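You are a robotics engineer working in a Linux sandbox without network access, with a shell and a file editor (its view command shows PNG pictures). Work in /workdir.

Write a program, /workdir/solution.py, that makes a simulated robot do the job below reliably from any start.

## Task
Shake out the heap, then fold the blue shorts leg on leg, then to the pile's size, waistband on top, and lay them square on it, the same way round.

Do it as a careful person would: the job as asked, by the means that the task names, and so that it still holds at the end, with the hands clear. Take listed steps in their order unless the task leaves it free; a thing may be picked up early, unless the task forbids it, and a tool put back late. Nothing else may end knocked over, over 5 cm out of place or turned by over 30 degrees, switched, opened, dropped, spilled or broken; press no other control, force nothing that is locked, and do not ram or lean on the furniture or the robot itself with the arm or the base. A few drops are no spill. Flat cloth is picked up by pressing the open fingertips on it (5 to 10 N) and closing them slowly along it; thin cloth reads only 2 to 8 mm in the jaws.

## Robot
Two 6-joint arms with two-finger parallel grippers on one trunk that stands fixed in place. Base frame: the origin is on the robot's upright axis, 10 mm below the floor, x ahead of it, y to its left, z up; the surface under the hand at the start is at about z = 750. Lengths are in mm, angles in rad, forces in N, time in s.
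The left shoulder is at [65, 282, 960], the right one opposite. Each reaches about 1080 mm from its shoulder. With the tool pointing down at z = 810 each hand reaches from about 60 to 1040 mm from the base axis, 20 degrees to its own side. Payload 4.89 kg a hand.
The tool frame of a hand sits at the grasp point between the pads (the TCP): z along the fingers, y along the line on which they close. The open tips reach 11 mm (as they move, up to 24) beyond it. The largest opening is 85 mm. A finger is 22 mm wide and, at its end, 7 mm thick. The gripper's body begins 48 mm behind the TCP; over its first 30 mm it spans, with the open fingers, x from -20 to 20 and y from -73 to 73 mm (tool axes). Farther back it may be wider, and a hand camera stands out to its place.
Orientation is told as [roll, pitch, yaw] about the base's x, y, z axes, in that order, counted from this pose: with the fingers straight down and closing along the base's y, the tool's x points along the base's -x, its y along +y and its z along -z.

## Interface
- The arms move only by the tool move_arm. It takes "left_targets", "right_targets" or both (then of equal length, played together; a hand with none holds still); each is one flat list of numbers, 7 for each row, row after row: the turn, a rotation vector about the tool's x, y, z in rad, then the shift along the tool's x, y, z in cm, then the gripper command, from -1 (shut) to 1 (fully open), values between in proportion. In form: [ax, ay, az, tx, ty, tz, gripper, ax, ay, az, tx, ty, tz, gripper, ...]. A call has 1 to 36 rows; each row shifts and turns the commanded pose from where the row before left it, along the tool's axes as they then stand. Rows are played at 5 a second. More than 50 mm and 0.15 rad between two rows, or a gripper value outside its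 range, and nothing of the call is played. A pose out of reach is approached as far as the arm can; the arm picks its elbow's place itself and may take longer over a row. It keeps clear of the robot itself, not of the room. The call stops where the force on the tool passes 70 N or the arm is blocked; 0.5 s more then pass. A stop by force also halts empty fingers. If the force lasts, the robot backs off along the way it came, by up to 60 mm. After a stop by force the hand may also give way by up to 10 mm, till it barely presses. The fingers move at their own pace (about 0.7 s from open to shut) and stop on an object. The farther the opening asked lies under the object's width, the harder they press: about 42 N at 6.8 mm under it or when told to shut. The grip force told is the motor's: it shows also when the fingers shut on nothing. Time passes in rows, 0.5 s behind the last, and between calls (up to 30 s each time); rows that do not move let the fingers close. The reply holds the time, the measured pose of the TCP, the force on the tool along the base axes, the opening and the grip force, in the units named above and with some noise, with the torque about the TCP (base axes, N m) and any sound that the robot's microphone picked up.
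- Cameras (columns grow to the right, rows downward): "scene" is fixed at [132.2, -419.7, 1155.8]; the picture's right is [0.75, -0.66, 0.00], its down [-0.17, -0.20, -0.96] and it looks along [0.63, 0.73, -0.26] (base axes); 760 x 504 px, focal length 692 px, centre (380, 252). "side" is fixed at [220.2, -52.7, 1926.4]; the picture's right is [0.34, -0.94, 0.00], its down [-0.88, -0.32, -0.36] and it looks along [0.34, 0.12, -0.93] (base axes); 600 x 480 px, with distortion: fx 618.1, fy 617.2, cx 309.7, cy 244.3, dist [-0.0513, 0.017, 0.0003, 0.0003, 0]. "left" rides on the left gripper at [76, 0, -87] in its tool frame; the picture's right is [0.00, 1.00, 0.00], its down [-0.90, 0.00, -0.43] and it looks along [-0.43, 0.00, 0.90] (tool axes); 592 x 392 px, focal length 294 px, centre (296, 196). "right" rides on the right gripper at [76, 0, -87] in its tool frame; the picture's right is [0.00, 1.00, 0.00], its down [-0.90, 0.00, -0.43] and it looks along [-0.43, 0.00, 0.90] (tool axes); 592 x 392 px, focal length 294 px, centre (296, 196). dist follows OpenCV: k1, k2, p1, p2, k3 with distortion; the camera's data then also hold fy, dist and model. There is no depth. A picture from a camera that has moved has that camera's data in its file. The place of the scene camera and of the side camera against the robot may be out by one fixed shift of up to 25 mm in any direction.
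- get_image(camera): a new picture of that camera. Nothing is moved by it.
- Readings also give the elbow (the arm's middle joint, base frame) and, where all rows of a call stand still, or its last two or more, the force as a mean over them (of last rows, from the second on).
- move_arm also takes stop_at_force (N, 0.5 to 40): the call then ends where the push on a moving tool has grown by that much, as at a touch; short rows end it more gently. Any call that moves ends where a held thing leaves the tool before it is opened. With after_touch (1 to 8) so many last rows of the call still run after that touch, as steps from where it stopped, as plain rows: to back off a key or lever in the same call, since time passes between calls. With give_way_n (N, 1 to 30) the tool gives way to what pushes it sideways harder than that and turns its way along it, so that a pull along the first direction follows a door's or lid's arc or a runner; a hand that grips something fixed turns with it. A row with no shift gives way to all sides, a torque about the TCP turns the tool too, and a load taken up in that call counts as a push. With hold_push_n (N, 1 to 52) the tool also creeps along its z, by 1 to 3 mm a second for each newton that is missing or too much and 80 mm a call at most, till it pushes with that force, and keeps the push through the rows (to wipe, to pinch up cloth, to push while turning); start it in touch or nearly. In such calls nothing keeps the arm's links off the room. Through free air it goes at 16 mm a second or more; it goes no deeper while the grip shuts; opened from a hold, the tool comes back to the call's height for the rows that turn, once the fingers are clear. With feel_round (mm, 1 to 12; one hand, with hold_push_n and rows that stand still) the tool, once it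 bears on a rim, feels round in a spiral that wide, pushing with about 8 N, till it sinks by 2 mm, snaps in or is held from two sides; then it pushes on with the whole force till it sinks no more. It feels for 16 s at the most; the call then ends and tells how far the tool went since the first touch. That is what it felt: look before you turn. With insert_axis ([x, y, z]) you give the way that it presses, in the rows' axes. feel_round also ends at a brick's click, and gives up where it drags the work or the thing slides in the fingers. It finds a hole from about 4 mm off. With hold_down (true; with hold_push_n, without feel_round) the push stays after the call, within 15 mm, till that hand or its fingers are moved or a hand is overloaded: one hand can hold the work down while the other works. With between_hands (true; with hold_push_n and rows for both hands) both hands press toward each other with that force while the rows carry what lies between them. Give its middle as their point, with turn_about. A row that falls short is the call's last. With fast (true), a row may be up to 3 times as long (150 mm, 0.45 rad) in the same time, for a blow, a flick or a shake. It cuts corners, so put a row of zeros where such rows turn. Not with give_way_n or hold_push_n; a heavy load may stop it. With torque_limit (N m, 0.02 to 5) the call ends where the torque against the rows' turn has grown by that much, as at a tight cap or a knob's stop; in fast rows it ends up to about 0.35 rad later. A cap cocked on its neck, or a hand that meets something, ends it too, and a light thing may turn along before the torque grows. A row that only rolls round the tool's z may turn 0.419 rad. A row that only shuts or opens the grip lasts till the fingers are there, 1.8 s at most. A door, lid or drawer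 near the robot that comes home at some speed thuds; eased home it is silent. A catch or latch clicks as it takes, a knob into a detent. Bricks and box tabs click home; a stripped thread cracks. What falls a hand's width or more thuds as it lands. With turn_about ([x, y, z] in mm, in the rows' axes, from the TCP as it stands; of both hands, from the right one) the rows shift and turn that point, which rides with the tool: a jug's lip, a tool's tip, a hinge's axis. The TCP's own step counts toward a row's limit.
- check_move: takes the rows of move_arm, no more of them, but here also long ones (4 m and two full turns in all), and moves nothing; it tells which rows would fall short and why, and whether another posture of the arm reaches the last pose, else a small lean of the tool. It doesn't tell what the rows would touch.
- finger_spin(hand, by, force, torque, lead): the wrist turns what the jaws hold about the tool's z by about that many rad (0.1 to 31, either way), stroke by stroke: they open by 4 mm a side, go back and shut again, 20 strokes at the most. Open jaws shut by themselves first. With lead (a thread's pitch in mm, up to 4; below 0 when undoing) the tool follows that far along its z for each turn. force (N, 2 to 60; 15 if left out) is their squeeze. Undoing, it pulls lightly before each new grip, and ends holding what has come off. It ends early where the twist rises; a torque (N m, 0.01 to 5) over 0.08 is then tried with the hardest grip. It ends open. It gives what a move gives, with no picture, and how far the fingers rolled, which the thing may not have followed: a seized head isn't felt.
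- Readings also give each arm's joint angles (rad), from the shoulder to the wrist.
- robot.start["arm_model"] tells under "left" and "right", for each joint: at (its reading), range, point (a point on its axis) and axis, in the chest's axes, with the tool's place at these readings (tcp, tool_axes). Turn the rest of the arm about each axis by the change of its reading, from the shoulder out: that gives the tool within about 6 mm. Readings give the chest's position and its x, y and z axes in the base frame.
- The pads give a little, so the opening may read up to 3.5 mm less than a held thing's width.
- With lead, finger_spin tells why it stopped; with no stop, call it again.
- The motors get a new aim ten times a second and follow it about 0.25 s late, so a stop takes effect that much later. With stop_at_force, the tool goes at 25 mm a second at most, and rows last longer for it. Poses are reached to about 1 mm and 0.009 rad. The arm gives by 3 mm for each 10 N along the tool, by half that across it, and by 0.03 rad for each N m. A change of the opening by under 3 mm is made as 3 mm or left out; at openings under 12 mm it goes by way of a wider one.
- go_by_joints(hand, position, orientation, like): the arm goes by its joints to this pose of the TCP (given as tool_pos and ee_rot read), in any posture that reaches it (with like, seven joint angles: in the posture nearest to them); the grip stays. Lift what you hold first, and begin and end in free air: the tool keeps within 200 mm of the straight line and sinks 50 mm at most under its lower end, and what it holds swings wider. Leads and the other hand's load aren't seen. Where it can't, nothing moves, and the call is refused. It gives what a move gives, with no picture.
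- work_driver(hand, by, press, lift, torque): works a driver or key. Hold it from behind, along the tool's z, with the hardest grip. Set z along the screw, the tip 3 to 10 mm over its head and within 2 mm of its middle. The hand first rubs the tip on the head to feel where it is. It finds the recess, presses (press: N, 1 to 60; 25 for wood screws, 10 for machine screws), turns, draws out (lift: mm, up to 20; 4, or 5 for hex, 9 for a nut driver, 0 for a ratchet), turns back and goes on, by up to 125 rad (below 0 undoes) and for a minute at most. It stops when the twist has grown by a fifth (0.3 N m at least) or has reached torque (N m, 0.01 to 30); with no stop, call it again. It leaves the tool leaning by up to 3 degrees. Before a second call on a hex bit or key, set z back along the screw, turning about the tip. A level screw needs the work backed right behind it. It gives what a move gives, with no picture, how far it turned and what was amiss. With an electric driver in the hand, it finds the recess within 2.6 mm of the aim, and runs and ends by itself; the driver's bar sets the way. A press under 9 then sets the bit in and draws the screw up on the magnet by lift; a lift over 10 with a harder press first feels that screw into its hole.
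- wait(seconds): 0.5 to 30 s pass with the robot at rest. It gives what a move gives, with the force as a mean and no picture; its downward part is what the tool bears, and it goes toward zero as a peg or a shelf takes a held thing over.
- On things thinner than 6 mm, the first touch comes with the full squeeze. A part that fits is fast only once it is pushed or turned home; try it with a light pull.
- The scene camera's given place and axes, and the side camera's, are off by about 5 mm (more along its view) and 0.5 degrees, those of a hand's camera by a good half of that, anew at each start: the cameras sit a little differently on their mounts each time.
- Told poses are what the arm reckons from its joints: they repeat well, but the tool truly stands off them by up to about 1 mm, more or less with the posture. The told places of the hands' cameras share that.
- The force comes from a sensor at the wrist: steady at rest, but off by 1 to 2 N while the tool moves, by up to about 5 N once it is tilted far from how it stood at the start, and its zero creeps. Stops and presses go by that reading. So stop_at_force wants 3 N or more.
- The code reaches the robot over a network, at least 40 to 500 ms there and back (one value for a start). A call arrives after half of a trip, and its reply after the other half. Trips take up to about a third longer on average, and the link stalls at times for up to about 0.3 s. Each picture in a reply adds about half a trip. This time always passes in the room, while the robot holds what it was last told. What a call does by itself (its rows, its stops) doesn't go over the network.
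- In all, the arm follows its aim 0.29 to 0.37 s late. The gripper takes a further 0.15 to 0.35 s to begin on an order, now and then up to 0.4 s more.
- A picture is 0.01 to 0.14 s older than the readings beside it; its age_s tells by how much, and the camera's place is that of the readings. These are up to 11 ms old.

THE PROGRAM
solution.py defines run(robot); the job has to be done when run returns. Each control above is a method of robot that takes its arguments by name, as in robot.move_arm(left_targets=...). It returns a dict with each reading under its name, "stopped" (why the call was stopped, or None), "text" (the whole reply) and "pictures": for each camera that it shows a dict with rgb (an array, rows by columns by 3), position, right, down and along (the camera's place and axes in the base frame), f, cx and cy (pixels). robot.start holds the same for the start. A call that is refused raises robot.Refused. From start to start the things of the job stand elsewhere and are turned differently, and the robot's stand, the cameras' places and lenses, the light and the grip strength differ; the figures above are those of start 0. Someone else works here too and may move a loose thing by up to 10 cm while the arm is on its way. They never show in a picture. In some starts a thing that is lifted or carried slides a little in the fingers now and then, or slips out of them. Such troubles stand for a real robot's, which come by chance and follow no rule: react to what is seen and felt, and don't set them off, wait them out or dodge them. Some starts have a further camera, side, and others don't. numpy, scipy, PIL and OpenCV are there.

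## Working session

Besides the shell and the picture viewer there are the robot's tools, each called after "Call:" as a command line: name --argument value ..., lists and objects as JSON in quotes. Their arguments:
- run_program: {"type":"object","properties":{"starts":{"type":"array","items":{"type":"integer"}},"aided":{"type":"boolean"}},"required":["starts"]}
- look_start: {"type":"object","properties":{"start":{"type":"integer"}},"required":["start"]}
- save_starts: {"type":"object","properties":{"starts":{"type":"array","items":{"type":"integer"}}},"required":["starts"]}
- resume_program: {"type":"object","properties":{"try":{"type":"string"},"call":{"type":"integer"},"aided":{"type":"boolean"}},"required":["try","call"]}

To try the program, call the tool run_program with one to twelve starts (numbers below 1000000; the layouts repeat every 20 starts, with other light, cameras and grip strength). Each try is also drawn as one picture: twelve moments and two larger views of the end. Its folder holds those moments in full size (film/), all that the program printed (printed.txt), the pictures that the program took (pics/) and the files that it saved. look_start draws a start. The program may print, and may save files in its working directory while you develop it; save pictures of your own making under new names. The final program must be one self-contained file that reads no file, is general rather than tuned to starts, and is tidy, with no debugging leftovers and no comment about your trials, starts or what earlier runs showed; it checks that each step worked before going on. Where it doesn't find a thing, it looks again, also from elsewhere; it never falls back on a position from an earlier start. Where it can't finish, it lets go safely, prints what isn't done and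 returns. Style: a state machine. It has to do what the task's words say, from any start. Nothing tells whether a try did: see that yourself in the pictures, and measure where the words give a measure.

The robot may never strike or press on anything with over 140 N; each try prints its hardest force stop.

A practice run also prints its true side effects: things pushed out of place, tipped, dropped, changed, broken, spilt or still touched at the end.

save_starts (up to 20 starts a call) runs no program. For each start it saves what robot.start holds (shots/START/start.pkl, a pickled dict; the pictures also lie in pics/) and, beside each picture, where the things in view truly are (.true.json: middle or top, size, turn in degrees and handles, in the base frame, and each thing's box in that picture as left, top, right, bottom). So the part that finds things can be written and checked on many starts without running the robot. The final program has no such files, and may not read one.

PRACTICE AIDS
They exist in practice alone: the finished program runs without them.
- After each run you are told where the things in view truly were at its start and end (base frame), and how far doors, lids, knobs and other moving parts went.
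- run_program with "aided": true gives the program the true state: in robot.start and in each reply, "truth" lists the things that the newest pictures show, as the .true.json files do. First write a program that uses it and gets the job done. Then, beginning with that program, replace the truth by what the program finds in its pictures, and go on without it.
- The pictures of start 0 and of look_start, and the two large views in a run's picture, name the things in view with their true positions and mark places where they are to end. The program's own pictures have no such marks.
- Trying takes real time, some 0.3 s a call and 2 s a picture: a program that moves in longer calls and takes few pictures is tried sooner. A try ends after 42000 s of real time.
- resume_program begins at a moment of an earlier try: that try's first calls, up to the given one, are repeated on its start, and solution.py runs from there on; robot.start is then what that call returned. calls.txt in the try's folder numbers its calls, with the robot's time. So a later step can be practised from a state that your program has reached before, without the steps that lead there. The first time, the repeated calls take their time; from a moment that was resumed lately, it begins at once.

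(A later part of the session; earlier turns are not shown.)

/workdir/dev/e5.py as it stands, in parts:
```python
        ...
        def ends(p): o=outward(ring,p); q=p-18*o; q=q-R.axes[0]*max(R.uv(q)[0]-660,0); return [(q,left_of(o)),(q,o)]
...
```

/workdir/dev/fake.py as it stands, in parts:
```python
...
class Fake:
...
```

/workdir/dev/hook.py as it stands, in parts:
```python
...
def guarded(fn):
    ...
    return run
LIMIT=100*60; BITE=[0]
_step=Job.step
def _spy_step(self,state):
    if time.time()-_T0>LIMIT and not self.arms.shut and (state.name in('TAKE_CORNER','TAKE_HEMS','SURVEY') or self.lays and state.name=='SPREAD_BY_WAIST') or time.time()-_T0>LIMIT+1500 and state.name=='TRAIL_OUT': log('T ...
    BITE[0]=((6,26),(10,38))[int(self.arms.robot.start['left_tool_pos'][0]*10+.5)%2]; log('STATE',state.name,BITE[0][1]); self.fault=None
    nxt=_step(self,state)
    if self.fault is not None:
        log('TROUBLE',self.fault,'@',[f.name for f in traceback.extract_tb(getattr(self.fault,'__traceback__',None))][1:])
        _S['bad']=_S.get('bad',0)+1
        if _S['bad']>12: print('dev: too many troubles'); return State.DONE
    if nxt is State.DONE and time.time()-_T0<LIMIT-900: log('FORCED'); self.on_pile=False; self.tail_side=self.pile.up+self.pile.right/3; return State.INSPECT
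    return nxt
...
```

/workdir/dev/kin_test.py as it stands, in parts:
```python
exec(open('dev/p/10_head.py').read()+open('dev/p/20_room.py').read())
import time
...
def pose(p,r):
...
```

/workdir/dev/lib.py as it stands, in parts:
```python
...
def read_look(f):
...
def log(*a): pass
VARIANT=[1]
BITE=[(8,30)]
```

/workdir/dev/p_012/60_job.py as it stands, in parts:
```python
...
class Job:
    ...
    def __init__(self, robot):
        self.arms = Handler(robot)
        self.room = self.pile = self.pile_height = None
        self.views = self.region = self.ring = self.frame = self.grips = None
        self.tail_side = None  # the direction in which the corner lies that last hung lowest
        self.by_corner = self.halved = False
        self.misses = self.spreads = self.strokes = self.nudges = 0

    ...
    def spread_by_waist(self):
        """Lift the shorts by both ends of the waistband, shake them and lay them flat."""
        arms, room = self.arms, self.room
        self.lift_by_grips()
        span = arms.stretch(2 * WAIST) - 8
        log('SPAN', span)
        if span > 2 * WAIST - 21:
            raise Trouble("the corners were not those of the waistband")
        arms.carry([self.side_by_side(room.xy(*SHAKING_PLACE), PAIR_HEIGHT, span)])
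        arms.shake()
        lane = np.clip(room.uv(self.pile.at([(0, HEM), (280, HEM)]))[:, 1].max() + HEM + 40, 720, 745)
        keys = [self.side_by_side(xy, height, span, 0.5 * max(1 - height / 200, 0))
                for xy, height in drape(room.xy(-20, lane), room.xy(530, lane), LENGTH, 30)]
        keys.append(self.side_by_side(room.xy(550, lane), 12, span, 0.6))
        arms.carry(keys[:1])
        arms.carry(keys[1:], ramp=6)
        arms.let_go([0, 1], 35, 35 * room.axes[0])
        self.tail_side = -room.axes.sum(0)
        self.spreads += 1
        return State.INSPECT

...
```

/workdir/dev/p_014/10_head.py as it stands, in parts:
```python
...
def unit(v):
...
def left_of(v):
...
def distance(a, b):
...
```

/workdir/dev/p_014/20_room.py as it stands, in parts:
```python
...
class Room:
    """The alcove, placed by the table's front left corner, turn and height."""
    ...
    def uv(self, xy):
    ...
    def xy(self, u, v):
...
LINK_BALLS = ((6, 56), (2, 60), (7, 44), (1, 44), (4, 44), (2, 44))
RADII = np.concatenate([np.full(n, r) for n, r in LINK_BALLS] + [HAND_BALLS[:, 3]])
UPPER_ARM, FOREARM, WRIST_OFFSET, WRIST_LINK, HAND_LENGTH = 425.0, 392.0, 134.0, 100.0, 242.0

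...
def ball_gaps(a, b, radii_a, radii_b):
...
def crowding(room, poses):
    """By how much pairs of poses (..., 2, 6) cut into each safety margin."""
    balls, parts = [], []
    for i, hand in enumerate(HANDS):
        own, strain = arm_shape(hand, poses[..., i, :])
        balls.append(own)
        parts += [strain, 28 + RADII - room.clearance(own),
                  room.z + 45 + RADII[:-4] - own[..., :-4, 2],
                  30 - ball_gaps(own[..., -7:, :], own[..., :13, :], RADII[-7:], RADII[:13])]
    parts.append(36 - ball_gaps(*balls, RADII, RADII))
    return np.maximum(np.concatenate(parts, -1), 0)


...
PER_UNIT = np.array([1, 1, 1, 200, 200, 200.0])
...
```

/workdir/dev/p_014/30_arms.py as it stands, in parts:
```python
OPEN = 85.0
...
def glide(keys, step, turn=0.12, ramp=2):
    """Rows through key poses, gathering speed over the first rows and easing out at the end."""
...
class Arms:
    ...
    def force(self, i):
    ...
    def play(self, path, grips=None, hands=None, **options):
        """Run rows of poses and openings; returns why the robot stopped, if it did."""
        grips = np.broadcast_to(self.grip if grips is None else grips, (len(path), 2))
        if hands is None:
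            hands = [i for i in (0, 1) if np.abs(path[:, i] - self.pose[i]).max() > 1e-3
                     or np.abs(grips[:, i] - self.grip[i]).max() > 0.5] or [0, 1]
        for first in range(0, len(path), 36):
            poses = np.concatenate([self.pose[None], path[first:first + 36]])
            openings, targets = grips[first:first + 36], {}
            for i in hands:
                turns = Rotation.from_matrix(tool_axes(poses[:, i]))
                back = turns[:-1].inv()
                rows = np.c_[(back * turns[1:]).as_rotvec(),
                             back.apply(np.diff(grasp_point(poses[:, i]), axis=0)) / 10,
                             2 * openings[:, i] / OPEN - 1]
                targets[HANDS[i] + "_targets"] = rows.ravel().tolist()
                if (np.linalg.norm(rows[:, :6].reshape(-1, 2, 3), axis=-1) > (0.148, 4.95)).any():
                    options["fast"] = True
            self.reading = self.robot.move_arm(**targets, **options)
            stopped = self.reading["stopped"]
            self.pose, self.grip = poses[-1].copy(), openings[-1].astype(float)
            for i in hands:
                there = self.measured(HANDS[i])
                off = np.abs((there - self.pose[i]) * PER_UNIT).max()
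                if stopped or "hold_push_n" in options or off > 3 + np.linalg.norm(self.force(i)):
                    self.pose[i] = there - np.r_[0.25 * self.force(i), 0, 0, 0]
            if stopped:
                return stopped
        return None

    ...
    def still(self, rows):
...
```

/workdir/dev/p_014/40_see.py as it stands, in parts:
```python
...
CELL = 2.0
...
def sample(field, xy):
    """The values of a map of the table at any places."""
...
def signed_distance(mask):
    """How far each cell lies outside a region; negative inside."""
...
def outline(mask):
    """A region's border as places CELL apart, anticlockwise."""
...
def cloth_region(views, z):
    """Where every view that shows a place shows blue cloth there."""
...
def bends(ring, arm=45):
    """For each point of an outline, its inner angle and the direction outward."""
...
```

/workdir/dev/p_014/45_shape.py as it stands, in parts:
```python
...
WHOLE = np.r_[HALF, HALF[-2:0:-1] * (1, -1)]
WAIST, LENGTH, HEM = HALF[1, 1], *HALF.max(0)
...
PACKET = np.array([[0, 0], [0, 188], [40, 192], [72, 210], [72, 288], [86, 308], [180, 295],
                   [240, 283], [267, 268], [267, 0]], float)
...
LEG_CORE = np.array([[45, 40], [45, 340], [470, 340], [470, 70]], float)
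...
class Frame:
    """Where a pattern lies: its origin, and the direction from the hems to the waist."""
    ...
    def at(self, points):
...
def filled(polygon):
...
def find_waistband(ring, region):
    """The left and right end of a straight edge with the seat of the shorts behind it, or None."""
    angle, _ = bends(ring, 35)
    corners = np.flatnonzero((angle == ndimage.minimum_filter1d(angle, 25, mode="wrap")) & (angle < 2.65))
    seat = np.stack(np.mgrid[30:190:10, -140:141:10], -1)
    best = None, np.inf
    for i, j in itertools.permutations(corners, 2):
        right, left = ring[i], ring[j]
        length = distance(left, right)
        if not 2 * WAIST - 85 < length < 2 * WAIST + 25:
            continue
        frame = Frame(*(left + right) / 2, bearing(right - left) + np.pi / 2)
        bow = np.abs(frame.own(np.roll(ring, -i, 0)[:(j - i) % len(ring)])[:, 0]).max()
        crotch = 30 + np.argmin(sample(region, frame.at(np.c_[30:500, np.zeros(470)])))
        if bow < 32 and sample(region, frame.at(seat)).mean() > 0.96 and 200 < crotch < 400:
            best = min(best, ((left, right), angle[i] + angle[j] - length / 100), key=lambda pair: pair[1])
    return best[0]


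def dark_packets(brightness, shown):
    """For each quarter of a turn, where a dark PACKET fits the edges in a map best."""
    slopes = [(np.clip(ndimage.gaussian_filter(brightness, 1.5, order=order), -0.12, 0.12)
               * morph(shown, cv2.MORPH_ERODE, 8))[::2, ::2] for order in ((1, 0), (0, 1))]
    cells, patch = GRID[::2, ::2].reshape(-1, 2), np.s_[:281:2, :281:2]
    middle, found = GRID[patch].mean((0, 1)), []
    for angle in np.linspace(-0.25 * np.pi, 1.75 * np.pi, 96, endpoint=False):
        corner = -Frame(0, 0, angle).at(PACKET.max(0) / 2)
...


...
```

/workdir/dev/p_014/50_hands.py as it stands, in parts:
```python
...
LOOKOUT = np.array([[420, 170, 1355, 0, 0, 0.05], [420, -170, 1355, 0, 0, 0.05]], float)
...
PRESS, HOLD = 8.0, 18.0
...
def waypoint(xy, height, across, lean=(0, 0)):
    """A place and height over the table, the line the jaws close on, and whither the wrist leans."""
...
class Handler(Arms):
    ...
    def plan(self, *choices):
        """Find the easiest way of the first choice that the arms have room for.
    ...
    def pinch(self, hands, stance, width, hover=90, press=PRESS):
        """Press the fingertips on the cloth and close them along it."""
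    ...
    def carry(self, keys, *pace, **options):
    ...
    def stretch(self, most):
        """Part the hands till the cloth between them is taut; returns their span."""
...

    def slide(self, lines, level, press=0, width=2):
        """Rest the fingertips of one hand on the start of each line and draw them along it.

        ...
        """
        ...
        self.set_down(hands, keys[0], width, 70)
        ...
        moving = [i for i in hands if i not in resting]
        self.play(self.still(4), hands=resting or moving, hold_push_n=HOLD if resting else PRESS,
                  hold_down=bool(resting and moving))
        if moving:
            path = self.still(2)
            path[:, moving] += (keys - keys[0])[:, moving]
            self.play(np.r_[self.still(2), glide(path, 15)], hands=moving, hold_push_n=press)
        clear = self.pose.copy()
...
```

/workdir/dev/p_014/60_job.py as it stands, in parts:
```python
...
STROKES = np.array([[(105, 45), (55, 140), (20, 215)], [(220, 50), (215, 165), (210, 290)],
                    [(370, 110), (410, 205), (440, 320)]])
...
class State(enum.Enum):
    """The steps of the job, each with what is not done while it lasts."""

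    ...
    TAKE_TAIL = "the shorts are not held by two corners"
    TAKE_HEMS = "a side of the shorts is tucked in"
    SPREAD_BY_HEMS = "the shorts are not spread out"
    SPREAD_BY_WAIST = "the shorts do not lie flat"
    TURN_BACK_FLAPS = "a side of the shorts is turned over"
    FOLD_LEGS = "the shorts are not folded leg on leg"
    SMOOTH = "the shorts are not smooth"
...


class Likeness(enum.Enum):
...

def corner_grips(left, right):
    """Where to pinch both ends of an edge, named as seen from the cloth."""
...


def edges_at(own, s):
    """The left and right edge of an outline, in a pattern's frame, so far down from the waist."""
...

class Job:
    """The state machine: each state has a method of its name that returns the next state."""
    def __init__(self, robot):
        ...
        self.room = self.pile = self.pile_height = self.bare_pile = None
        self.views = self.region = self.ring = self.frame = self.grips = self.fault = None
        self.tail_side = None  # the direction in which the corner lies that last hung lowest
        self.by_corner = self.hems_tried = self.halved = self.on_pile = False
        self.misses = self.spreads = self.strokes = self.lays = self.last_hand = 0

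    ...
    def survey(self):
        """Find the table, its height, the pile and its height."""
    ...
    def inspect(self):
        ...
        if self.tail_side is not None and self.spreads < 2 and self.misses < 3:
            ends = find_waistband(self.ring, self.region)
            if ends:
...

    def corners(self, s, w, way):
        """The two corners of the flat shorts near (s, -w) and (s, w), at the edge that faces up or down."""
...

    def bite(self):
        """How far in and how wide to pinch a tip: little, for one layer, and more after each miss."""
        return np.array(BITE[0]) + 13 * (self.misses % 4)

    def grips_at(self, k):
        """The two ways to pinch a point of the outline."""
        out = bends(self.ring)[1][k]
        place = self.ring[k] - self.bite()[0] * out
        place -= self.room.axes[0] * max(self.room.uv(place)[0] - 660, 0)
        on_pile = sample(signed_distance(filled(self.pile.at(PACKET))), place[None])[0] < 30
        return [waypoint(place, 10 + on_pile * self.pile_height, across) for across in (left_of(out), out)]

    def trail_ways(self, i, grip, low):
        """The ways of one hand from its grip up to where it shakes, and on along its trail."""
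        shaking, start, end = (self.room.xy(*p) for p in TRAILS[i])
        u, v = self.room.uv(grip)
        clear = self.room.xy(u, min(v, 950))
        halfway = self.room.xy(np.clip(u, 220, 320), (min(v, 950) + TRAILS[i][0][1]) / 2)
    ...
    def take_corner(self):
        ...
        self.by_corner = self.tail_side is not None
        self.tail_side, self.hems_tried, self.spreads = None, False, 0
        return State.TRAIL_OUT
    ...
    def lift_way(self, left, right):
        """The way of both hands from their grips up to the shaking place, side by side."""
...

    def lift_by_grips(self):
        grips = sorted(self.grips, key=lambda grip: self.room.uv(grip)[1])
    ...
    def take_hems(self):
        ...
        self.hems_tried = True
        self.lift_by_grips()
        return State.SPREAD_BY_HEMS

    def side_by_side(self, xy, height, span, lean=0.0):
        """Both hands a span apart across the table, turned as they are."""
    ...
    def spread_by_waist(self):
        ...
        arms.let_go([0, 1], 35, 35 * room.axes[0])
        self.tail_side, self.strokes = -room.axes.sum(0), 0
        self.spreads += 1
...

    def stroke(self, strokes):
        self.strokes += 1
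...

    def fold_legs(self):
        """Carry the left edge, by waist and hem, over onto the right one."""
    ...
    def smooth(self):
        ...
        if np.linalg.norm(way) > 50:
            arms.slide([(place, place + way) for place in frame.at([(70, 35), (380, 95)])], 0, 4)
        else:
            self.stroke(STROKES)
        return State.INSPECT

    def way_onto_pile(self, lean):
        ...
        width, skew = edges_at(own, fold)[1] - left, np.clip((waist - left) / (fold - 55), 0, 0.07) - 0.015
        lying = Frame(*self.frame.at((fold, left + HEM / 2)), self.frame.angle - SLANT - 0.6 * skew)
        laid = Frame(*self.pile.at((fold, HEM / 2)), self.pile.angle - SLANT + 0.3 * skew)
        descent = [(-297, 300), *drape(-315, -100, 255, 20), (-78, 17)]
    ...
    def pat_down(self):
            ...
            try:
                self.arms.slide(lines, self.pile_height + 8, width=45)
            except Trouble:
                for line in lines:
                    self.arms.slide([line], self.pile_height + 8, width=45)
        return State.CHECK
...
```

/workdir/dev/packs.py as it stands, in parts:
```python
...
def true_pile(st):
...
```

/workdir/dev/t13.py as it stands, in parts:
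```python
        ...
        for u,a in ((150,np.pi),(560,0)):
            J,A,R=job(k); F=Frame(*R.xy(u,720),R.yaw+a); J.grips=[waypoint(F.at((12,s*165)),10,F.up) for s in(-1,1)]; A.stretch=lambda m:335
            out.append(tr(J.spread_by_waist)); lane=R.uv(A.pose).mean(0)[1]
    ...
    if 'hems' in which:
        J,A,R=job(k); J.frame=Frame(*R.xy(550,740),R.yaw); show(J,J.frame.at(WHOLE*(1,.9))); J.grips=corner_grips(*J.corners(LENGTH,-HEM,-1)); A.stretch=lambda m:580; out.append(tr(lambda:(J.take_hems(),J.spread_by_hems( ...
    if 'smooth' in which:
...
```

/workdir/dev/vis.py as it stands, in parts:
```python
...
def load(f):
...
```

```bash
cd /workdir/dev; R=../runs/014_start; python3 flats.py ../v/a.png 4 470 ${R}126/look{07,08,24,25}.pkl ${R}129/look{08,13,23}.pkl ${R}123/look08.pkl ${R}121/look16.pkl ${R}131/look09.pkl ${R}124/look12.pkl ${R}130/look16.pkl; cat lay.py; python3 lay.py ${R}126 ${R}129 ${R}131 ${R}130 2>&1 | head -40
```

```text
"""lay.py dirs: truth of the shorts in the pile's frame from the lay on"""
from lib import *
import re,ast
from packs import true_pile
for d in sys.argv[1:]:
    st=int(d.split('start')[1].split('/')[0].split('_')[0]); G=true_pile(st); R=read_look(sorted(glob.glob(d+'/look*.pkl'))[-1])['R']
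    print('==',d.split('/')[-1]); on=False; last=''
    for l in open(d+'/log.txt'):
        if l.startswith('LEAN'): on=True
        if not on: continue
        if l.startswith('STATE'): last=l.split()[1]
        if l.startswith('#'):
            hs=[ast.literal_eval(x) for x in re.findall(r'[lr] (\[[^\]]*\])',l)]; call=l.split()[0]+' '+' '.join('%d,%d,%d'%(*G.own(np.array(h[:2])),h[2]-R.z-24) for h in hs)+' o'+'/'.join(re.findall(r' o([\d.]+)',l))
        if l.startswith('      T'):
            P=np.array(ast.literal_eval(l[l.index('[['):l.index(']]')+2]),float); top=float(l.split()[-1])
            o=np.c_[G.own(P[:,:2]),P[:,2]-R.z]
            if o[4,0]<150 and o[4,1]<100 and o[4,0]>-100: print('  ',last[:3],' '.join('%d,%d,%d'%tuple(p) for p in o),'top',int(top-R.z),'|',call)
== 014_start126
    136,292,42 98,281,44 -31,197,21 -30,143,32 -39,17,19 top 96 | #129 187,54,60 200,245,57 o7.1/7.1
    136,292,42 98,281,44 -30,197,18 -30,141,29 -39,16,18 top 100 | #130 187,55,60 200,245,58 o29.9/30.4
    136,292,42 102,280,52 0,193,55 7,139,50 -12,14,60 top 94 | #131 246,53,149 261,246,146 o29.9/30.4
   PAT 136,292,42 102,280,52 0,193,55 7,139,50 -13,13,60 top 77 | #133 229,52,58 225,221,53 o45.3/45.3
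   PAT 136,292,42 102,280,53 0,193,55 7,139,50 -13,13,60 top 77 | #134 227,51,53 225,220,48 o46.0/44.9
   PAT 136,292,42 102,280,52 0,193,55 7,139,50 -13,13,60 top 81 | #135 228,52,119 225,221,109 o45.3/43.9
   PAT 136,292,42 102,280,52 0,193,55 7,139,50 -13,14,60 top 77 | #137 250,91,56 251,245,56 o45.3/43.9
   PAT 136,292,42 102,280,53 0,193,56 7,139,50 -13,14,60 top 77 | #138 250,92,49 248,242,46 o45.3/45.5
   PAT 136,292,42 102,280,52 0,193,55 7,139,50 -13,14,60 top 77 | #139 250,91,116 250,242,108 o45.3/43.9
   SPR 134,297,30 103,284,44 6,197,51 20,156,51 -4,30,67 top 80 | #147 249,-12,13 264,244,8 o53.1/52.4
   SPR 129,297,38 103,282,52 11,191,53 29,151,53 10,23,63 top 77 | #148 253,-10,11 264,245,16 o0.0/36.8
   REC 122,310,39 93,295,52 -5,207,55 9,167,54 -13,40,63 top 78 | #149 253,-9,8 265,244,13 o60.0/63.9
   REC 122,311,42 93,295,53 -6,207,56 10,166,54 -13,39,62 top 78 | #150 253,-7,78 263,245,81 o60.5/60.5
   TAK 122,311,42 93,295,53 -6,206,56 9,167,54 -13,38,63 top 76 | #155 9,157,50 o39.1
   TAK 122,311,42 93,296,53 -10,206,54 5,170,57 -17,38,59 top 78 | #156 7,154,47 o3.7
   FOL 119,303,50 72,297,45 -50,191,21 -54,171,39 -64,22,48 top 98 | #305 174,62,59 184,256,57 o8.5/7.1
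   FOL 119,304,50 71,297,45 -47,191,16 -54,171,33 -63,19,38 top 102 | #306 174,63,61 183,256,59 o30.4/29.9
   FOL 122,301,53 81,294,51 -12,196,54 -10,176,62 -21,27,69 top 84 | #307 235,61,148 245,258,144 o30.4/30.4
   PAT 122,301,53 81,294,51 -12,196,54 -10,176,62 -21,27,69 top 84 | #308 212,59,127 209,229,121 o45.3/45.3
   PAT 122,301,53 81,294,51 -12,196,54 -10,176,62 -21,27,69 top 77 | #309 213,60,58 208,230,56 o45.5/45.3
   PAT 122,301,53 81,294,51 -12,196,54 -10,176,62 -21,27,69 top 78 | #310 212,59,52 208,228,48 o46.0/44.9
   PAT 122,301,53 80,294,51 -12,196,54 -10,176,62 -21,27,68 top 77 | #311 212,60,118 208,229,109 o45.3/43.9
   PAT 122,301,53 80,294,51 -12,196,54 -10,176,62 -21,27,69 top 77 | #313 234,100,56 234,251,55 o45.3/43.9
   PAT 122,301,53 81,294,51 -12,196,54 -11,176,62 -21,27,69 top 77 | #314 235,101,49 231,250,45 o46.0/45.5
   PAT 122,301,53 80,294,51 -12,196,54 -10,176,62 -21,27,69 top 77 | #315 234,100,115 232,250,108 o45.3/43.9
== 014_start129
    74,307,56 117,294,51 -32,193,39 -12,156,26 -38,14,43 top 97 | #335 180,57,58 194,247,56 o7.6/7.6
    73,307,54 117,295,51 -33,194,36 -12,156,25 -38,13,40 top 99 | #336 180,58,59 195,247,56 o30.4/30.4
    74,303,57 118,295,51 6,190,59 0,153,51 6,8,58 top 87 | #337 242,56,146 254,248,145 o30.4/30.4
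   PAT 74,303,57 118,295,51 6,190,60 0,153,51 6,9,58 top 76 | #339 217,57,56 218,227,55 o45.6/45.6
   PAT 74,302,57 118,294,51 7,189,60 0,153,52 6,9,58 top 72 | #340 217,55,48 217,224,47 o46.1/45.2
   PAT 74,303,57 118,294,51 6,189,60 0,153,51 6,8,57 top 76 | #341 217,55,115 217,224,108 o35.6/43.5
   PAT 74,303,57 118,294,51 6,190,60 0,153,51 6,8,57 top 76 | #343 249,243,57 238,92,58 o44.8/43.5
   PAT 74,302,57 118,294,51 7,189,60 0,153,52 6,9,58 top 75 | #344 246,241,45 239,91,49 o47.2/44.8
   PAT 74,302,57 117,294,51 7,189,60 0,153,51 6,8,58 top 76 | #345 245,242,110 240,91,113 o44.8/43.5
== 014_start131
    110,290,41 64,300,49 -33,162,15 -40,181,28 -37,5,51 top 98 | #143 183,64,58 195,261,54 o7.3/8.1
    110,290,42 63,299,47 -31,163,11 -38,180,22 -37,4,47 top 98 | #144 182,64,59 194,260,54 o30.0/29.7
    110,290,42 64,297,48 -19,165,50 -8,190,55 -8,16,64 top 88 | #145 239,65,147 255,261,141 o30.0/29.7
```

View /workdir/v/a.png

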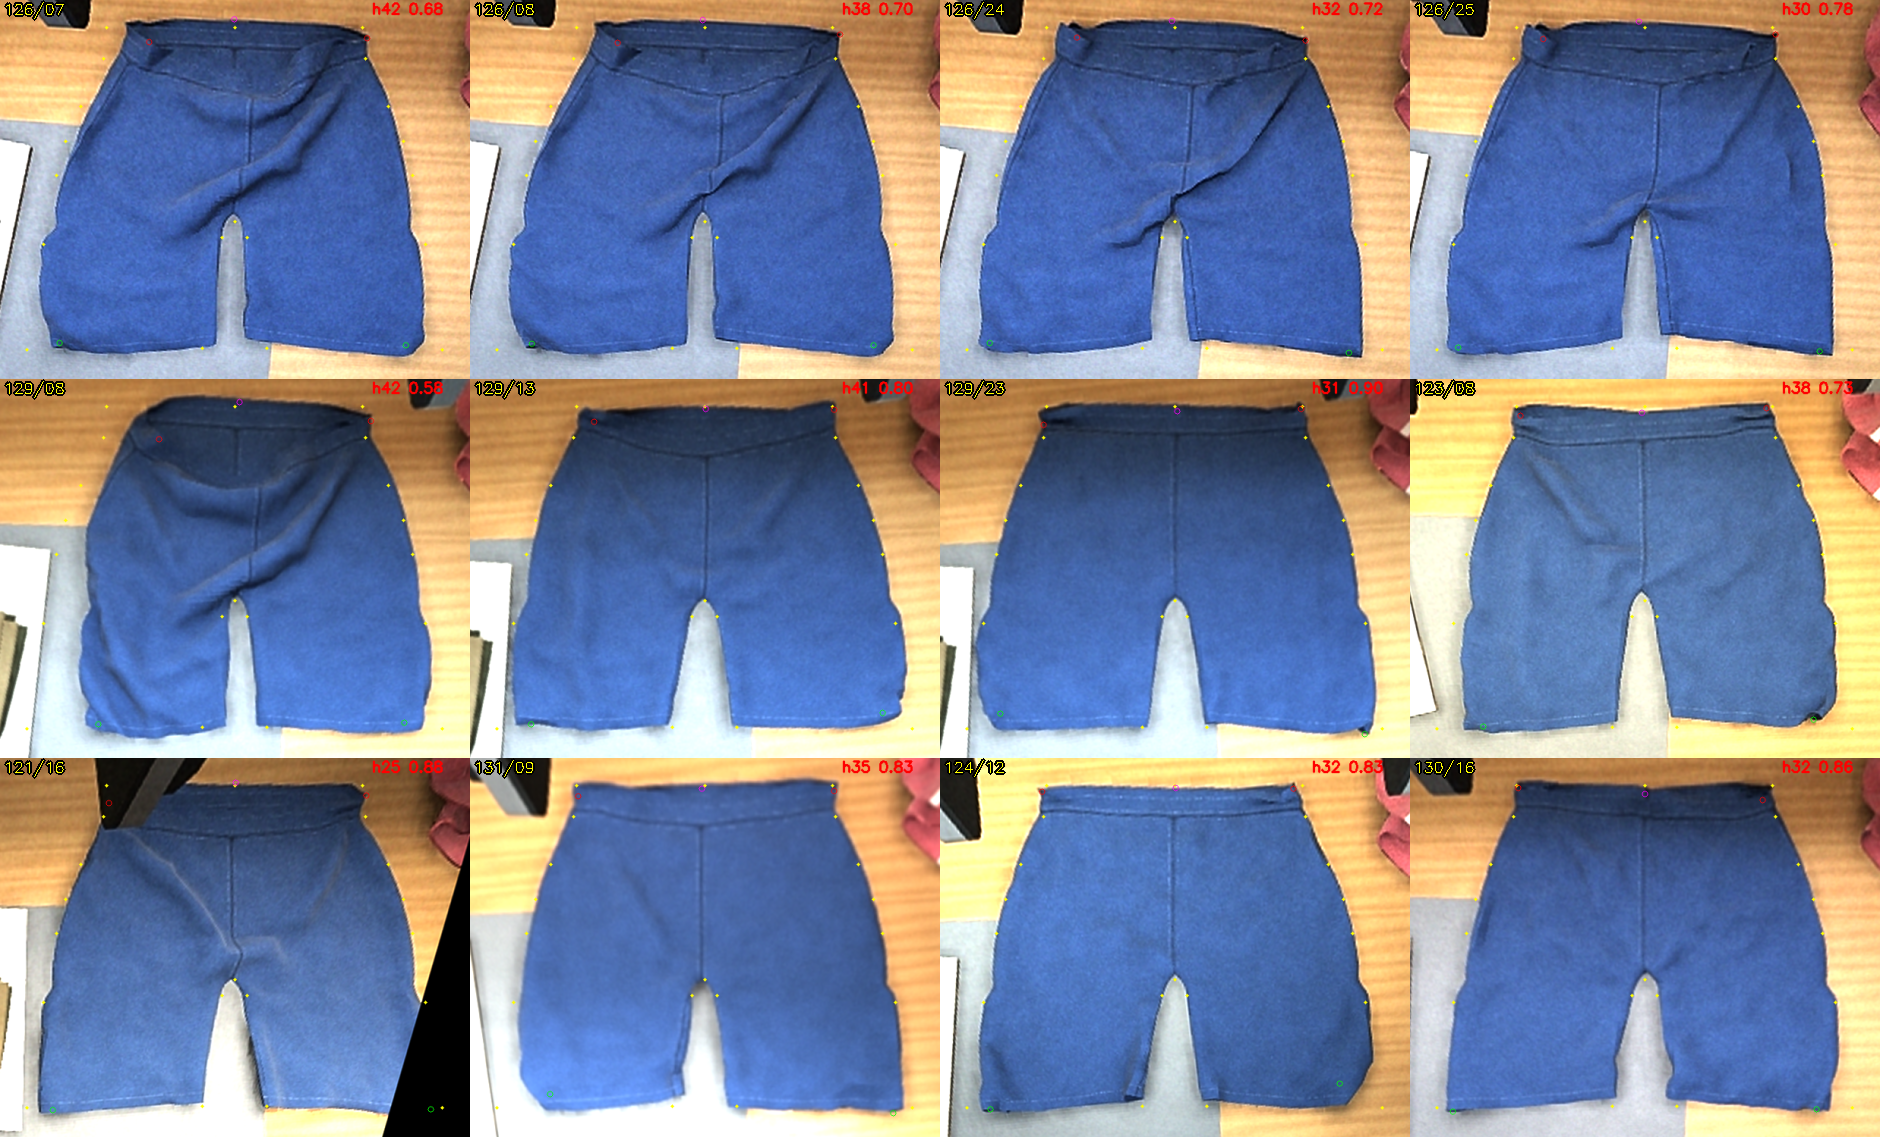

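```bash
cd /workdir/dev; cat > t26.py <<'E'
"""all looks after a spread by hems: area, truth class, detector"""
from lib import *
import re
out=[]
for f in sorted(glob.glob('/workdir/runs/01[1234]_start*/log.txt')):
    L=open(f).read()
    for m in re.finditer(r'STATE SPREAD_BY_HEMS(?:(?!STATE).)*STATE INSPECT(?:(?!STATE).)*?LOOK (\d+)',L,re.S):
        p=f[:-7]+'look%02d.pkl'%int(m.group(1)); d=read_look(p); R=d['R']; reg=cloth_region(d['V'],R.z+3)
        if not reg.any(): continue
        out.append((p,np.packbits(reg),R.corner,R.yaw,R.z,np.array(d['truth']['own_corners'])))
pickle.dump(out,open('hemlooks.pkl','wb')); print(len(out))
E
python3 t26.py; cat > t27.py <<'E'
from lib import *
A=filled(Frame(700,0,0).at(WHOLE)).sum(); rows={}
for p,b,c,y,z,T in pickle.load(open('hemlooks.pkl','rb')):
    reg=np.unpackbits(b)[:480*750].reshape(480,750)>0; R=Room(c,y,z); ring=outline(reg); uv=R.uv(T)
    good=uv[2:,0].max()<uv[:2,0].min()-100 and distance(T[2],T[3])>240
    e=find_waistband(ring,reg)
    near=ring[np.argmax(ring@-R.axes[0])]; far=ring[np.argmax(distance(ring,near))]
    err=lambda a,b,P:min(max(distance(a,P[0]),distance(b,P[1])),max(distance(a,P[1]),distance(b,P[0])))
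    rows.setdefault((bool(good),e is not None),[]).append('%s a%.2f %s'%(p.split('start')[1].replace('look','')[:-4],reg.sum()/A,'e%d'%err(*e,T[2:]) if e else 'h%d d%d'%(err(near,far,T[:2]),distance(near,far))))
for k,v in rows.items(): print('waist near, found',k,len(v),' | '.join(v))
E
python3 t27.py
```

```text
101
waist near, found (True, True) 55 63/05 a0.68 e17 | 63/11 a0.70 e11 | 65/07 a0.85 e13 | 66/05 a0.66 e15 | 67/05 a0.65 e6 | 68/10 a0.75 e11 | 69/05 a0.63 e29 | 69/10 a0.69 e13 | 70/08 a0.69 e13 | 71/05 a0.69 e12 | 75/05 a0.66 e13 | 79/09 a0.79 e35 | 73/09 a0.73 e13 | 74/09 a0.59 e5 | 76/07 a0.86 e11 | 78/05 a0.67 e11 | 82/05 a0.70 e12 | 84/05 a0.68 e10 | 87/05 a0.59 e35 | 91/05 a0.70 e47 | 91/08 a0.70 e43 | 95/05 a0.64 e8 | 97/11 a0.63 e7 | 111/11 a0.72 e11 | 115/05 a0.66 e8 | 115/16 a0.64 e6 | 83/05 a0.65 e9 | 85/08 a0.63 e352 | 85/15 a0.62 e10 | 86/05 a0.67 e12 | 88/09 a0.64 e8 | 88/12 a0.79 e14 | 90/05 a0.68 e10 | 92/05 a0.68 e19 | 93/05 a0.68 e12 | 99/05 a0.64 e39 | 99/11 a0.75 e15 | 120/09 a0.76 e13 | 121/07 a0.84 e10 | 121/15 a0.77 e9 | 122/05 a0.75 e9 | 122/22 a0.76 e11 | 123/07 a0.87 e5 | 124/11 a0.82 e7 | 125/09 a0.77 e8 | 126/06 a0.71 e37 | 126/23 a0.76 e23 | 127/12 a0.69 e13 | 128/05 a0.75 e8 | 128/25 a0.78 e12 | 129/11 a0.75 e15 | 129/22 a0.70 e13 | 130/15 a0.79 e10 | 131/07 a0.76 e10 | 131/24 a0.83 e15
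waist near, found (False, False) 35 65/05 a0.57 h85 d558 | 66/15 a0.52 h22 d583 | 68/08 a0.58 h26 d584 | 77/05 a0.27 h231 d310 | 79/05 a0.41 h235 d399 | 79/07 a0.41 h46 d427 | 79/13 a0.55 h49 d564 | 81/07 a0.30 h378 d514 | 72/06 a0.27 h158 d404 | 72/12 a0.48 h73 d461 | 73/05 a0.40 h221 d398 | 73/07 a0.61 h35 d641 | 74/05 a0.61 h68 d562 | 76/05 a0.63 h60 d534 | 80/05 a0.39 h122 d560 | 101/09 a0.37 h283 d390 | 101/11 a0.28 h324 d429 | 111/05 a0.47 h50 d500 | 111/07 a0.43 h380 d399 | 111/09 a0.39 h38 d525 | 120/07 a0.60 h105 d496 | 121/05 a0.63 h8 d619 | 122/20 a0.58 h60 d592 | 123/05 a0.58 h90 d567 | 123/18 a0.61 h230 d573 | 123/20 a0.60 h111 d600 | 124/08 a0.57 h21 d632 | 126/19 a0.42 h358 d463 | 126/21 a0.56 h65 d539 | 127/07 a0.56 h26 d566 | 128/19 a0.56 h10 d608 | 128/23 a0.53 h32 d631 | 130/06 a0.60 h312 d452 | 130/13 a0.61 h469 d510 | 131/21 a0.48 h66 d510
waist near, found (False, True) 9 68/06 a0.53 e153 | 70/05 a0.46 e181 | 81/09 a0.63 e286 | 72/08 a0.52 e401 | 80/07 a0.70 e6 | 97/05 a0.52 e350 | 123/15 a0.54 e216 | 125/06 a0.55 e8 | 129/07 a0.63 e43
waist near, found (True, False) 2 120/05 a0.54 h275 d491 | 128/21 a0.69 h364 d563
```

```bash
cd /workdir/dev; python3 - <<'E'
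def edit(f,*pairs):
    s=open(f).read()
    for a,b in pairs:
        assert s.count(a)==1,(f,a,s.count(a)); s=s.replace(a,b)
    open(f,'w').write(s)
edit('p/20_room.py',
 ("UPPER_ARM, FOREARM,","# The robot keeps the other arm farther from an upper arm than from the rest.\nGUARDED = RADII + 16 * (np.arange(len(RADII)) < LINK_BALLS[0][0])\nUPPER_ARM, FOREARM,"),
 ("ball_gaps(*balls, RADII, RADII)","ball_gaps(*balls, GUARDED, GUARDED)"))
edit('p/30_arms.py',
 ("""                off = np.abs((there - self.pose[i]) * PER_UNIT).max()
                if stopped or "hold_push_n" in options or off > 3 + np.linalg.norm(self.force(i)):
                    self.pose[i] = there - np.r_[0.25 * self.force(i), 0, 0, 0]
""","""                off = np.abs((there - self.pose[i]) * PER_UNIT).max() - np.linalg.norm(self.force(i))
                if off > 30 and not (stopped or pressing):
                    stopped = "an arm fell short of its goal"
                if stopped or pressing or off > 3:
                    self.pose[i] = there - np.r_[0.25 * self.force(i), 0, 0, 0]
"""),
 ("""        if hands is None:
""","""        pressing = "hold_push_n" in options
        if hands is None:
"""))
edit('p/45_shape.py',
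 ("""    angle, _ = bends(ring, 35)
""","""    if region.sum() * CELL ** 2 < 0.57 * cv2.contourArea(WHOLE.astype(np.float32)):
        return None
    angle, _ = bends(ring, 35)
"""),
 ("def dark_packets(",'''def find_hems(ring, tail_side):
    """The ends of both legs of shorts that were spread by a diagonal, or None."""
    tail = ring[np.argmax(ring @ tail_side)]
    far = ring[np.argmax(distance(ring, tail))]
    if distance(tail, far) < 490:
        return None
    return (tail, far) if left_of(far - tail) @ (ring.mean(0) - tail) < 0 else (far, tail)


def dark_packets('''))
edit('p/50_hands.py',
 ("def slide(self, lines, level, press=0, width=2):","def slide(self, lines, level, width, **options):"),
 ("hands=moving, hold_push_n=press)","hands=moving, **options)"))
s=open('p/60_job.py').read()
cut=lambda a,b:s[s.index(a):s.index(b)]
edit('p/60_job.py',
 ('    TURN_BACK_FLAPS = "a side of the shorts is turned over"\n',''),
 ('TAKE_HEMS = "a side of the shorts is tucked in"','TAKE_HEMS = "the shorts are not held by their hems"'),
 (cut('def corner_grips','def edges_at'),''),
 ("self.frame = self.grips = self.fault","self.frame = self.ends = self.fault"),
 ("self.by_corner = self.hems_tried = self.halved","self.by_corner = self.halved"),
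 ("self.misses = self.spreads = self.strokes = self.lays","self.misses = self.hem_lifts = self.spreads = self.strokes = self.lays"),
 (cut("            ends = find_waistband(","    def corners("),'''            self.ends = find_waistband(self.ring, self.region)
            if self.ends:
                return State.SPREAD_BY_WAIST
            self.ends = find_hems(self.ring, self.tail_side)
            if self.ends and self.by_corner and self.hem_lifts < 2:
                return State.TAKE_HEMS
        return State.TAKE_CORNER

    def step_when_flat(self, likeness):
        """Fold the flat shorts if they lie open and smooth; otherwise try ever stronger remedies."""
        creases = max(self.creases(LEG_CORE * (1, side), 3) for side in (-1, 1))
        neat = likeness is Likeness.CLOSE and creases < 1.45
        if neat and self.misses < 2:
            return State.FOLD_LEGS
        if neat or self.spreads < 2:
            self.ends = self.corners(0, WAIST, 1)
            return State.SPREAD_BY_WAIST
        self.ends = self.corners(LENGTH, -HEM, -1)
        return State.TAKE_HEMS if self.hem_lifts < 2 else State.TAKE_CORNER

'''),
 (cut("    def bite(","    def trail_ways"),'''    def bite(self):
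        """How far in and how wide to pinch a tip: little, for one layer, and more after each miss."""
        return np.array([10, 38]) + 12 * (self.misses % 4)

    def grip(self, place, across):
        """The waypoint of a pinch, on the table or on the pile."""
        on_pile = sample(signed_distance(filled(self.pile.at(PACKET))), place[None])[0] < 30
        return waypoint(place, 10 + on_pile * self.pile_height, across)

    def grips_at(self, k):
        """The two ways to pinch a point of the outline."""
        out = bends(self.ring)[1][k]
        place = self.ring[k] - self.bite()[0] * out
        place -= self.room.axes[0] * max(self.room.uv(place)[0] - 660, 0)
        return [self.grip(place, across) for across in (left_of(out), out)]

'''),
 ("self.tail_side, self.hems_tried, self.spreads = None, False, 0","self.tail_side, self.hem_lifts, self.spreads = None, 0, 0"),
 (cut("    def lift_by_grips","    def side_by_side"),'''    def lift_by_ends(self, depth):
        """Pinch both ends of an edge, so far in from it, and lift the shorts by them."""
        along = unit(self.ends[1] - self.ends[0])
        grips = [self.grip(end - depth * left_of(along) + inward * along, left_of(along))
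                 for end, inward in zip(self.ends, (16, -16))]
        hands, keys = self.arms.plan([self.lift_way(*sorted(grips, key=lambda grip: self.room.uv(grip)[1]))])
        self.pinch(hands, keys[0], min(26 + 2 * depth + 15 * self.misses, OPEN))
        self.by_corner = True
        self.arms.carry(keys[1:], 60, 0.2)

    def take_hems(self):
        """Lift the shorts by both legs, so that the waist can fall open."""
        self.lift_by_ends(10)
        self.hem_lifts += 1
        return State.SPREAD_BY_HEMS

'''),
 ("        self.lift_by_grips()\n        span = arms.stretch(2","        self.lift_by_ends(DEPTH[0])\n        span = arms.stretch(2"),
 ("self.tail_side, self.strokes = -room.axes.sum(0), 0","self.tail_side = -room.axes.sum(0)"),
 (cut("    def stroke(self","    def fold_legs"),""),
 ("""(380, 95)])], 0, 4)
        else:
            self.stroke(STROKES)
""","""(380, 95)])], 0, 2, hold_push_n=4)
            return State.INSPECT
        self.strokes += 1
        for held, start, end in frame.at(STROKES):
            arms.slide([(held, held), (start, end)], 0, GAP[0], hold_push_n=2, stop_at_force=8)
"""),
 ("self.frame.at((fold, left + HEM / 2))","self.frame.at((fold - 6, left + HEM / 2))"),
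 ("self.pile.at((fold, HEM / 2))","self.pile.at((fold - 4, HEM / 2))"),
 ("slide(lines, self.pile_height + 8, width=45)","slide(lines, self.pile_height + 8, 45)"),
 ("slide([line], self.pile_height + 8, width=45)","slide([line], self.pile_height + 8, 45)"),
)
edit('hook.py',("BITE=[0]","DEPTH=[0]; GAP=[0]"),
 ("BITE[0]=((6,26),(10,38))[int(self.arms.robot.start['left_tool_pos'][0]*10+.5)%2]; log('STATE',state.name,BITE[0][1])",
  "p=self.arms.robot.start['left_tool_pos']; DEPTH[0]=(12,19)[int(p[0]*10+.5)%2]; GAP[0]=(2,12)[int(p[1]*10+.5)%2]; log('STATE',state.name,DEPTH[0],GAP[0])"))
edit('lib.py',("BITE=[(8,30)]","DEPTH=[12]; GAP=[2]"))
edit('t13.py',("J.grips=[waypoint(F.at((12,s*165)),10,F.up) for s in(-1,1)]","J.ends=[F.at((0,s*181)) for s in(-1,1)]"),("J.grips=corner_grips(*J.corners(LENGTH,-HEM,-1))","J.ends=J.corners(LENGTH,-HEM,-1)"))
E
cat > e6.py <<'E'
def run(robot):
    J=Job(robot); J.survey(); A=J.arms; R=J.room
    A.slide([(R.xy(120,760),)*2,(R.xy(120,880),R.xy(120,1000))],0,12,hold_push_n=2,stop_at_force=8)
run=guarded(run)
E
sh mk.sh e6; (OMP_NUM_THREADS=1 python3 t13.py waist,hems,smooth,pile 0 1 2 3 4 5 6 7 8 9 > /tmp/a.txt &  OMP_NUM_THREADS=1 python3 t13.py waist,hems,smooth,pile 10 11 12 13 14 15 16 17 18 19 > /tmp/b.txt; wait); cat /tmp/a.txt /tmp/b.txt
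```

```text
0 ok ok ok ok ok 745 ok ok ok ok
1 ok ok ok ok ok 745 ok ok ok ok
2 ok ok ok ok ok 745 ok ok ok ok
3 ok ok ok ok ok 745 ok ok ok ok
4 ok ok ok ok ok 721 ok ok ok ok
5 ok ok ok ok ok 730 ok ok ok ok
6 ok ok ok ok ok 731 ok ok ok ok
7 ok ok ok ok ok 745 take_hems/lift_by_ends/plan ok ok ok
8 ok ok ok ok ok 745 ok ok ok ok
9 ok ok ok ok ok 744 ok ok ok ok
10 ok ok ok ok ok 720 ok ok ok ok
11 ok ok ok ok ok 743 ok ok ok ok
12 ok ok ok ok ok 745 ok ok ok ok
13 ok ok ok ok ok 745 ok ok ok ok
14 ok ok ok ok ok 728 ok ok ok ok
15 ok ok ok ok ok 720 ok ok ok ok
16 ok ok ok ok ok 745 ok ok ok ok
17 ok ok ok ok ok 720 ok ok ok ok
18 ok ok ok ok ok 745 ok ok ok ok
19 ok ok ok ok ok 724 ok ok ok ok
```

Call:
run_program --starts '[3]' --aided true

```text
start 3: the program ran to its end; ended at 33 s after 16 calls; force stops 0; side effects: none; picture: runs/015_start3/film.png
truly, at the start (base frame, mm): blue shorts middle [655.0, -40.0, 779.0], its own corners (two of the hem, then the upper outer ends) [[671.0, -90.0, 749.0], [689.0, 22.0, 749.0], [714.0, 11.0, 777.0], [705.0, -67.0, 749.0]], the middle of its top edge [642.0, 45.0, 797.0], 21% lying open; folded shorts middle [508.0, 337.0, 781.0], turned -78.0 degrees; folded shorts middle [502.0, 334.0, 764.0], turned -81.0 degrees; work board middle [514.0, 335.0, 752.0], turned -79.0 degrees; letter flap of flat 7 middle [528.0, -602.0, 1048.0], turned to -0.0 degrees (shut 0.0, open 80.0); letter box door of flat 5 middle [528.0, -601.0, 1139.0], turned to 0.0 degrees (shut 0.0, open 88.0); letter box door of flat 7 middle [528.0, -601.0, 1014.0], turned to 0.0 degrees (shut 0.0, open 88.0); letter flap of flat 5 middle [528.0, -602.0, 1173.0], turned to -0.0 degrees (shut 0.0, open 80.0);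 letter box lock of flat 5 middle [427.0, -607.0, 1123.0], turned to 0.0 degrees (shut 0.0, open 90.0); letter box lock of flat 7 middle [427.0, -607.0, 998.0], turned to 0.0 degrees (shut 0.0, open 90.0)
truly, at the end (base frame, mm): blue shorts middle [655.0, -40.0, 779.0], its own corners (two of the hem, then the upper outer ends) [[671.0, -90.0, 749.0], [689.0, 22.0, 749.0], [714.0, 11.0, 777.0], [705.0, -67.0, 749.0]], the middle of its top edge [642.0, 45.0, 797.0], 21% lying open; letter box door of flat 8 middle [259.0, -579.0, 1014.0], turned to 0.0 degrees (shut 0.0, open 88.0); letter box lock of flat 7 middle [427.0, -607.0, 998.0], turned to 0.0 degrees (shut 0.0, open 90.0); letter flap of flat 8 middle [259.0, -580.0, 1048.0], turned to -0.0 degrees (shut 0.0, open 80.0); letter box door of flat 7 middle [528.0, -601.0, 1014.0], turned to 0.0 degrees (shut 0.0, open 88.0); letter flap of flat 7 middle [528.0, -602.0, 1048.0], turned to -0.0 degrees (shut 0.0, open 80.0)
truly, parts that move: letter flap of flat 7 turns from 0 (shut) to 80 (open) degrees: -0 at the start, -0 to -0 on the way, -0 at the end; letter box door of flat 5 turns from 0 (shut) to 88 (open) degrees: 0 at the start, 0 to 0 on the way, 0 at the end; letter box door of flat 7 turns from 0 (shut) to 88 (open) degrees: 0 at the start, 0 to 0 on the way, 0 at the end; letter flap of flat 5 turns from 0 (shut) to 80 (open) degrees: -0 at the start, -0 to -0 on the way, -0 at the end; letter box lock of flat 5 turns from 0 (shut) to 90 (open) degrees: 0 at the start, 0 to 0 on the way, 0 at the end; letter box lock of flat 7 turns from 0 (shut) to 90 (open) degrees: 0 at the start, 0 to 0 on the way, 0 at the end; letter box door of flat 8 turns from 0 (shut) to 88 (open) degrees: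 0 at the start, 0 to 0 on the way, 0 at the end; letter flap of flat 8 turns from 0 (shut) to 80 (open) degrees: -0 at the start, -0 to -0 on the way, -0 at the end
```

```bash
cd /workdir/dev; tail -6 ../runs/015_start3/log.txt | cut -c1-330; cat > t28.py <<'E'
"""feasibility of the diagonal shortcut, of take_hems and of the waist grips on saved looks"""
from lib import *
import fake,traceback
from packs import true_pile
out=[]
for p,b,c,y,z,T in pickle.load(open('hemlooks.pkl','rb'))[int(sys.argv[1])::2]:
    reg=np.unpackbits(b)[:480*750].reshape(480,750)>0; R=Room(c,y,z); ring=outline(reg)
    w=find_waistband(ring,reg); e=w or find_hems(ring,-R.axes[0])
    if not e: continue
    J=Job(fake.Fake(0)); J.room=J.arms.room=R; A=J.arms; A.play(glide([A.pose,LOOKOUT],40),(85,85)); J.pile=true_pile(int(p.split('start')[1].split('/')[0])); J.pile_height=41; J.ends=e
    try: J.lift_by_ends(19 if w else 10); r='ok'
    except Trouble as x: r=traceback.extract_tb(x.__traceback__)[-1].name+str(R.uv(np.array(e)).round().ravel())
    out.append(('W' if w else 'H')+(r if r=='ok' else p.split('start')[1]+r))
print(*out)
E
(OMP_NUM_THREADS=1 python3 t28.py 0 & OMP_NUM_THREADS=1 python3 t28.py 1; wait)
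```

```text
PILE 39.90000000000009
#12 t24.9 w22 n9 {'fast': True}  | l [359, -286, 854] F[-0.1, -0.4, -1.6] o12.0 | r [344, -163, 853] F[-2.0, -1.1, -0.9] o12.4
#13 t26.9 w24 n6   | l [359, -286, 784] F[0.0, -0.5, -1.7] o12.0 | r [345, -163, 784] F[-1.6, -1.3, -0.5] o12.4
#14 t28.5 w26 n4 {'hold_push_n': 18.0, 'hold_down': True}  | r [350, -164, 774] F[-10.8, 0.7, 18.0] o12.4
#15 t31.3 w28 n12 {'hold_push_n': 2, 'stop_at_force': 8} STOP stopped in row 6 (left hand): the force on the tool changed by as much | l [350, -320, 774] F[-0.4, -0.7, -1.2] o11.5
#16 t32.7 w29 n3   | l [351, -319, 844] F[-0.3, -0.3, -2.3] o12.0 | r [353, -166, 840] F[-1.7, -0.2, -0.8] o12.4
Wok Wok Hok Wok Wok Wok Wok Wok Hok Hok Hok Hok Wok Wok Wok Wok Wok Wok Wok Wok Wok Wok Wok Wok Wok Hok Wok Wok Wok Wok Wok Hok Hok Wok Hok Hok Wok Hok Wok Wok Wok Hok
Wok Hok Wok Wok Hok Wok Hok Wok Hok Wok Wok Wok Wok Hok Wok Wok Wok Hok Hok Wok Wok Wok Wok Wok Wok Wok Hok Hok Wok Hok Hok Hok Hok Wok Wok Wok Wok Hok Hok Wok Wok Hok Wok Wok
```

```bash
cd /workdir/dev; cat > ed.py <<'E'
def edit(f,*pairs):
    s=open(f).read()
    for a,b in pairs:
        assert s.count(a)==1,(f,a,s.count(a)); s=s.replace(a,b)
    open(f,'w').write(s)
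E
python3 - <<'E'
from ed import edit
edit('p/50_hands.py',
 ("def slide(self, lines, level, width, **options):","def slide(self, lines, level, width, press=2, **options):"),
 ("""        self.play(self.still(4), hands=resting or moving, hold_push_n=HOLD if resting else PRESS,
                  hold_down=bool(resting and moving))
        if moving:
""","""        if resting:
            self.play(self.still(4), hands=resting, hold_push_n=HOLD, hold_down=bool(moving))
        if moving:
            self.play(self.still(4), hands=moving, hold_push_n=press)
"""),
 ("self.play(np.r_[self.still(2), glide(path, 15)], hands=moving, **options)","self.play(glide(path, 15), hands=moving, hold_push_n=press, **options)"))
edit('p/60_job.py',("0, 2, hold_push_n=4)","0, 2, press=5)"),("hold_push_n=2, stop_at_force=8","stop_at_force=10"))
edit('hook.py',("LIMIT=100*60","LIMIT=115*60"))
E
sh mk.sh; cd ..; OMP_NUM_THREADS=1 timeout 550 python3 dev/fake.py 121 $(ls runs/014_start121/look{01,02,03,04,05,07,08,17,18,20,21,22,23}.pkl) 2>&1 | tail -5; grep -E "STATE|TROUBLE|Trace|Error" /tmp/fk/log.txt | head -34 | tr '\n' ';' | cut -c1-1500; cp -r dev/p dev/p_016
```

```text
oks)-1)],'rb')); v=d['views'][camera=='right']; v['rgb']=cv2.imdecode(v['png'],1); return v
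                                                                                              ~~~~~~~~~~^^^^^^^^^^^^^^^^^
IndexError: list index out of range

121 t 270
STATE SURVEY 12 2;STATE INSPECT 12 2;STATE TAKE_CORNER 12 2;STATE TRAIL_OUT 12 2;STATE INSPECT 12 2;STATE TAKE_CORNER 12 2;STATE TRAIL_OUT 12 2;STATE TAKE_TAIL 12 2;STATE SPREAD_BY_HEMS 12 2;STATE INSPECT 12 2;STATE TAKE_HEMS 12 2;STATE SPREAD_BY_HEMS 12 2;STATE INSPECT 12 2;STATE SPREAD_BY_WAIST 12 2;STATE INSPECT 12 2;STATE FOLD_LEGS 12 2;STATE INSPECT 12 2;STATE SMOOTH 12 2;STATE INSPECT 12 2;STATE SMOOTH 12 2;STATE INSPECT 12 2;STATE FOLD_ONTO_PILE 12 2;STATE PAT_DOWN 12 2;STATE CHECK 12 2;TROUBLE they are not of its size @ [];STATE INSPECT 12 2;Traceback (most recent call last):;IndexError: list index out of range;
```

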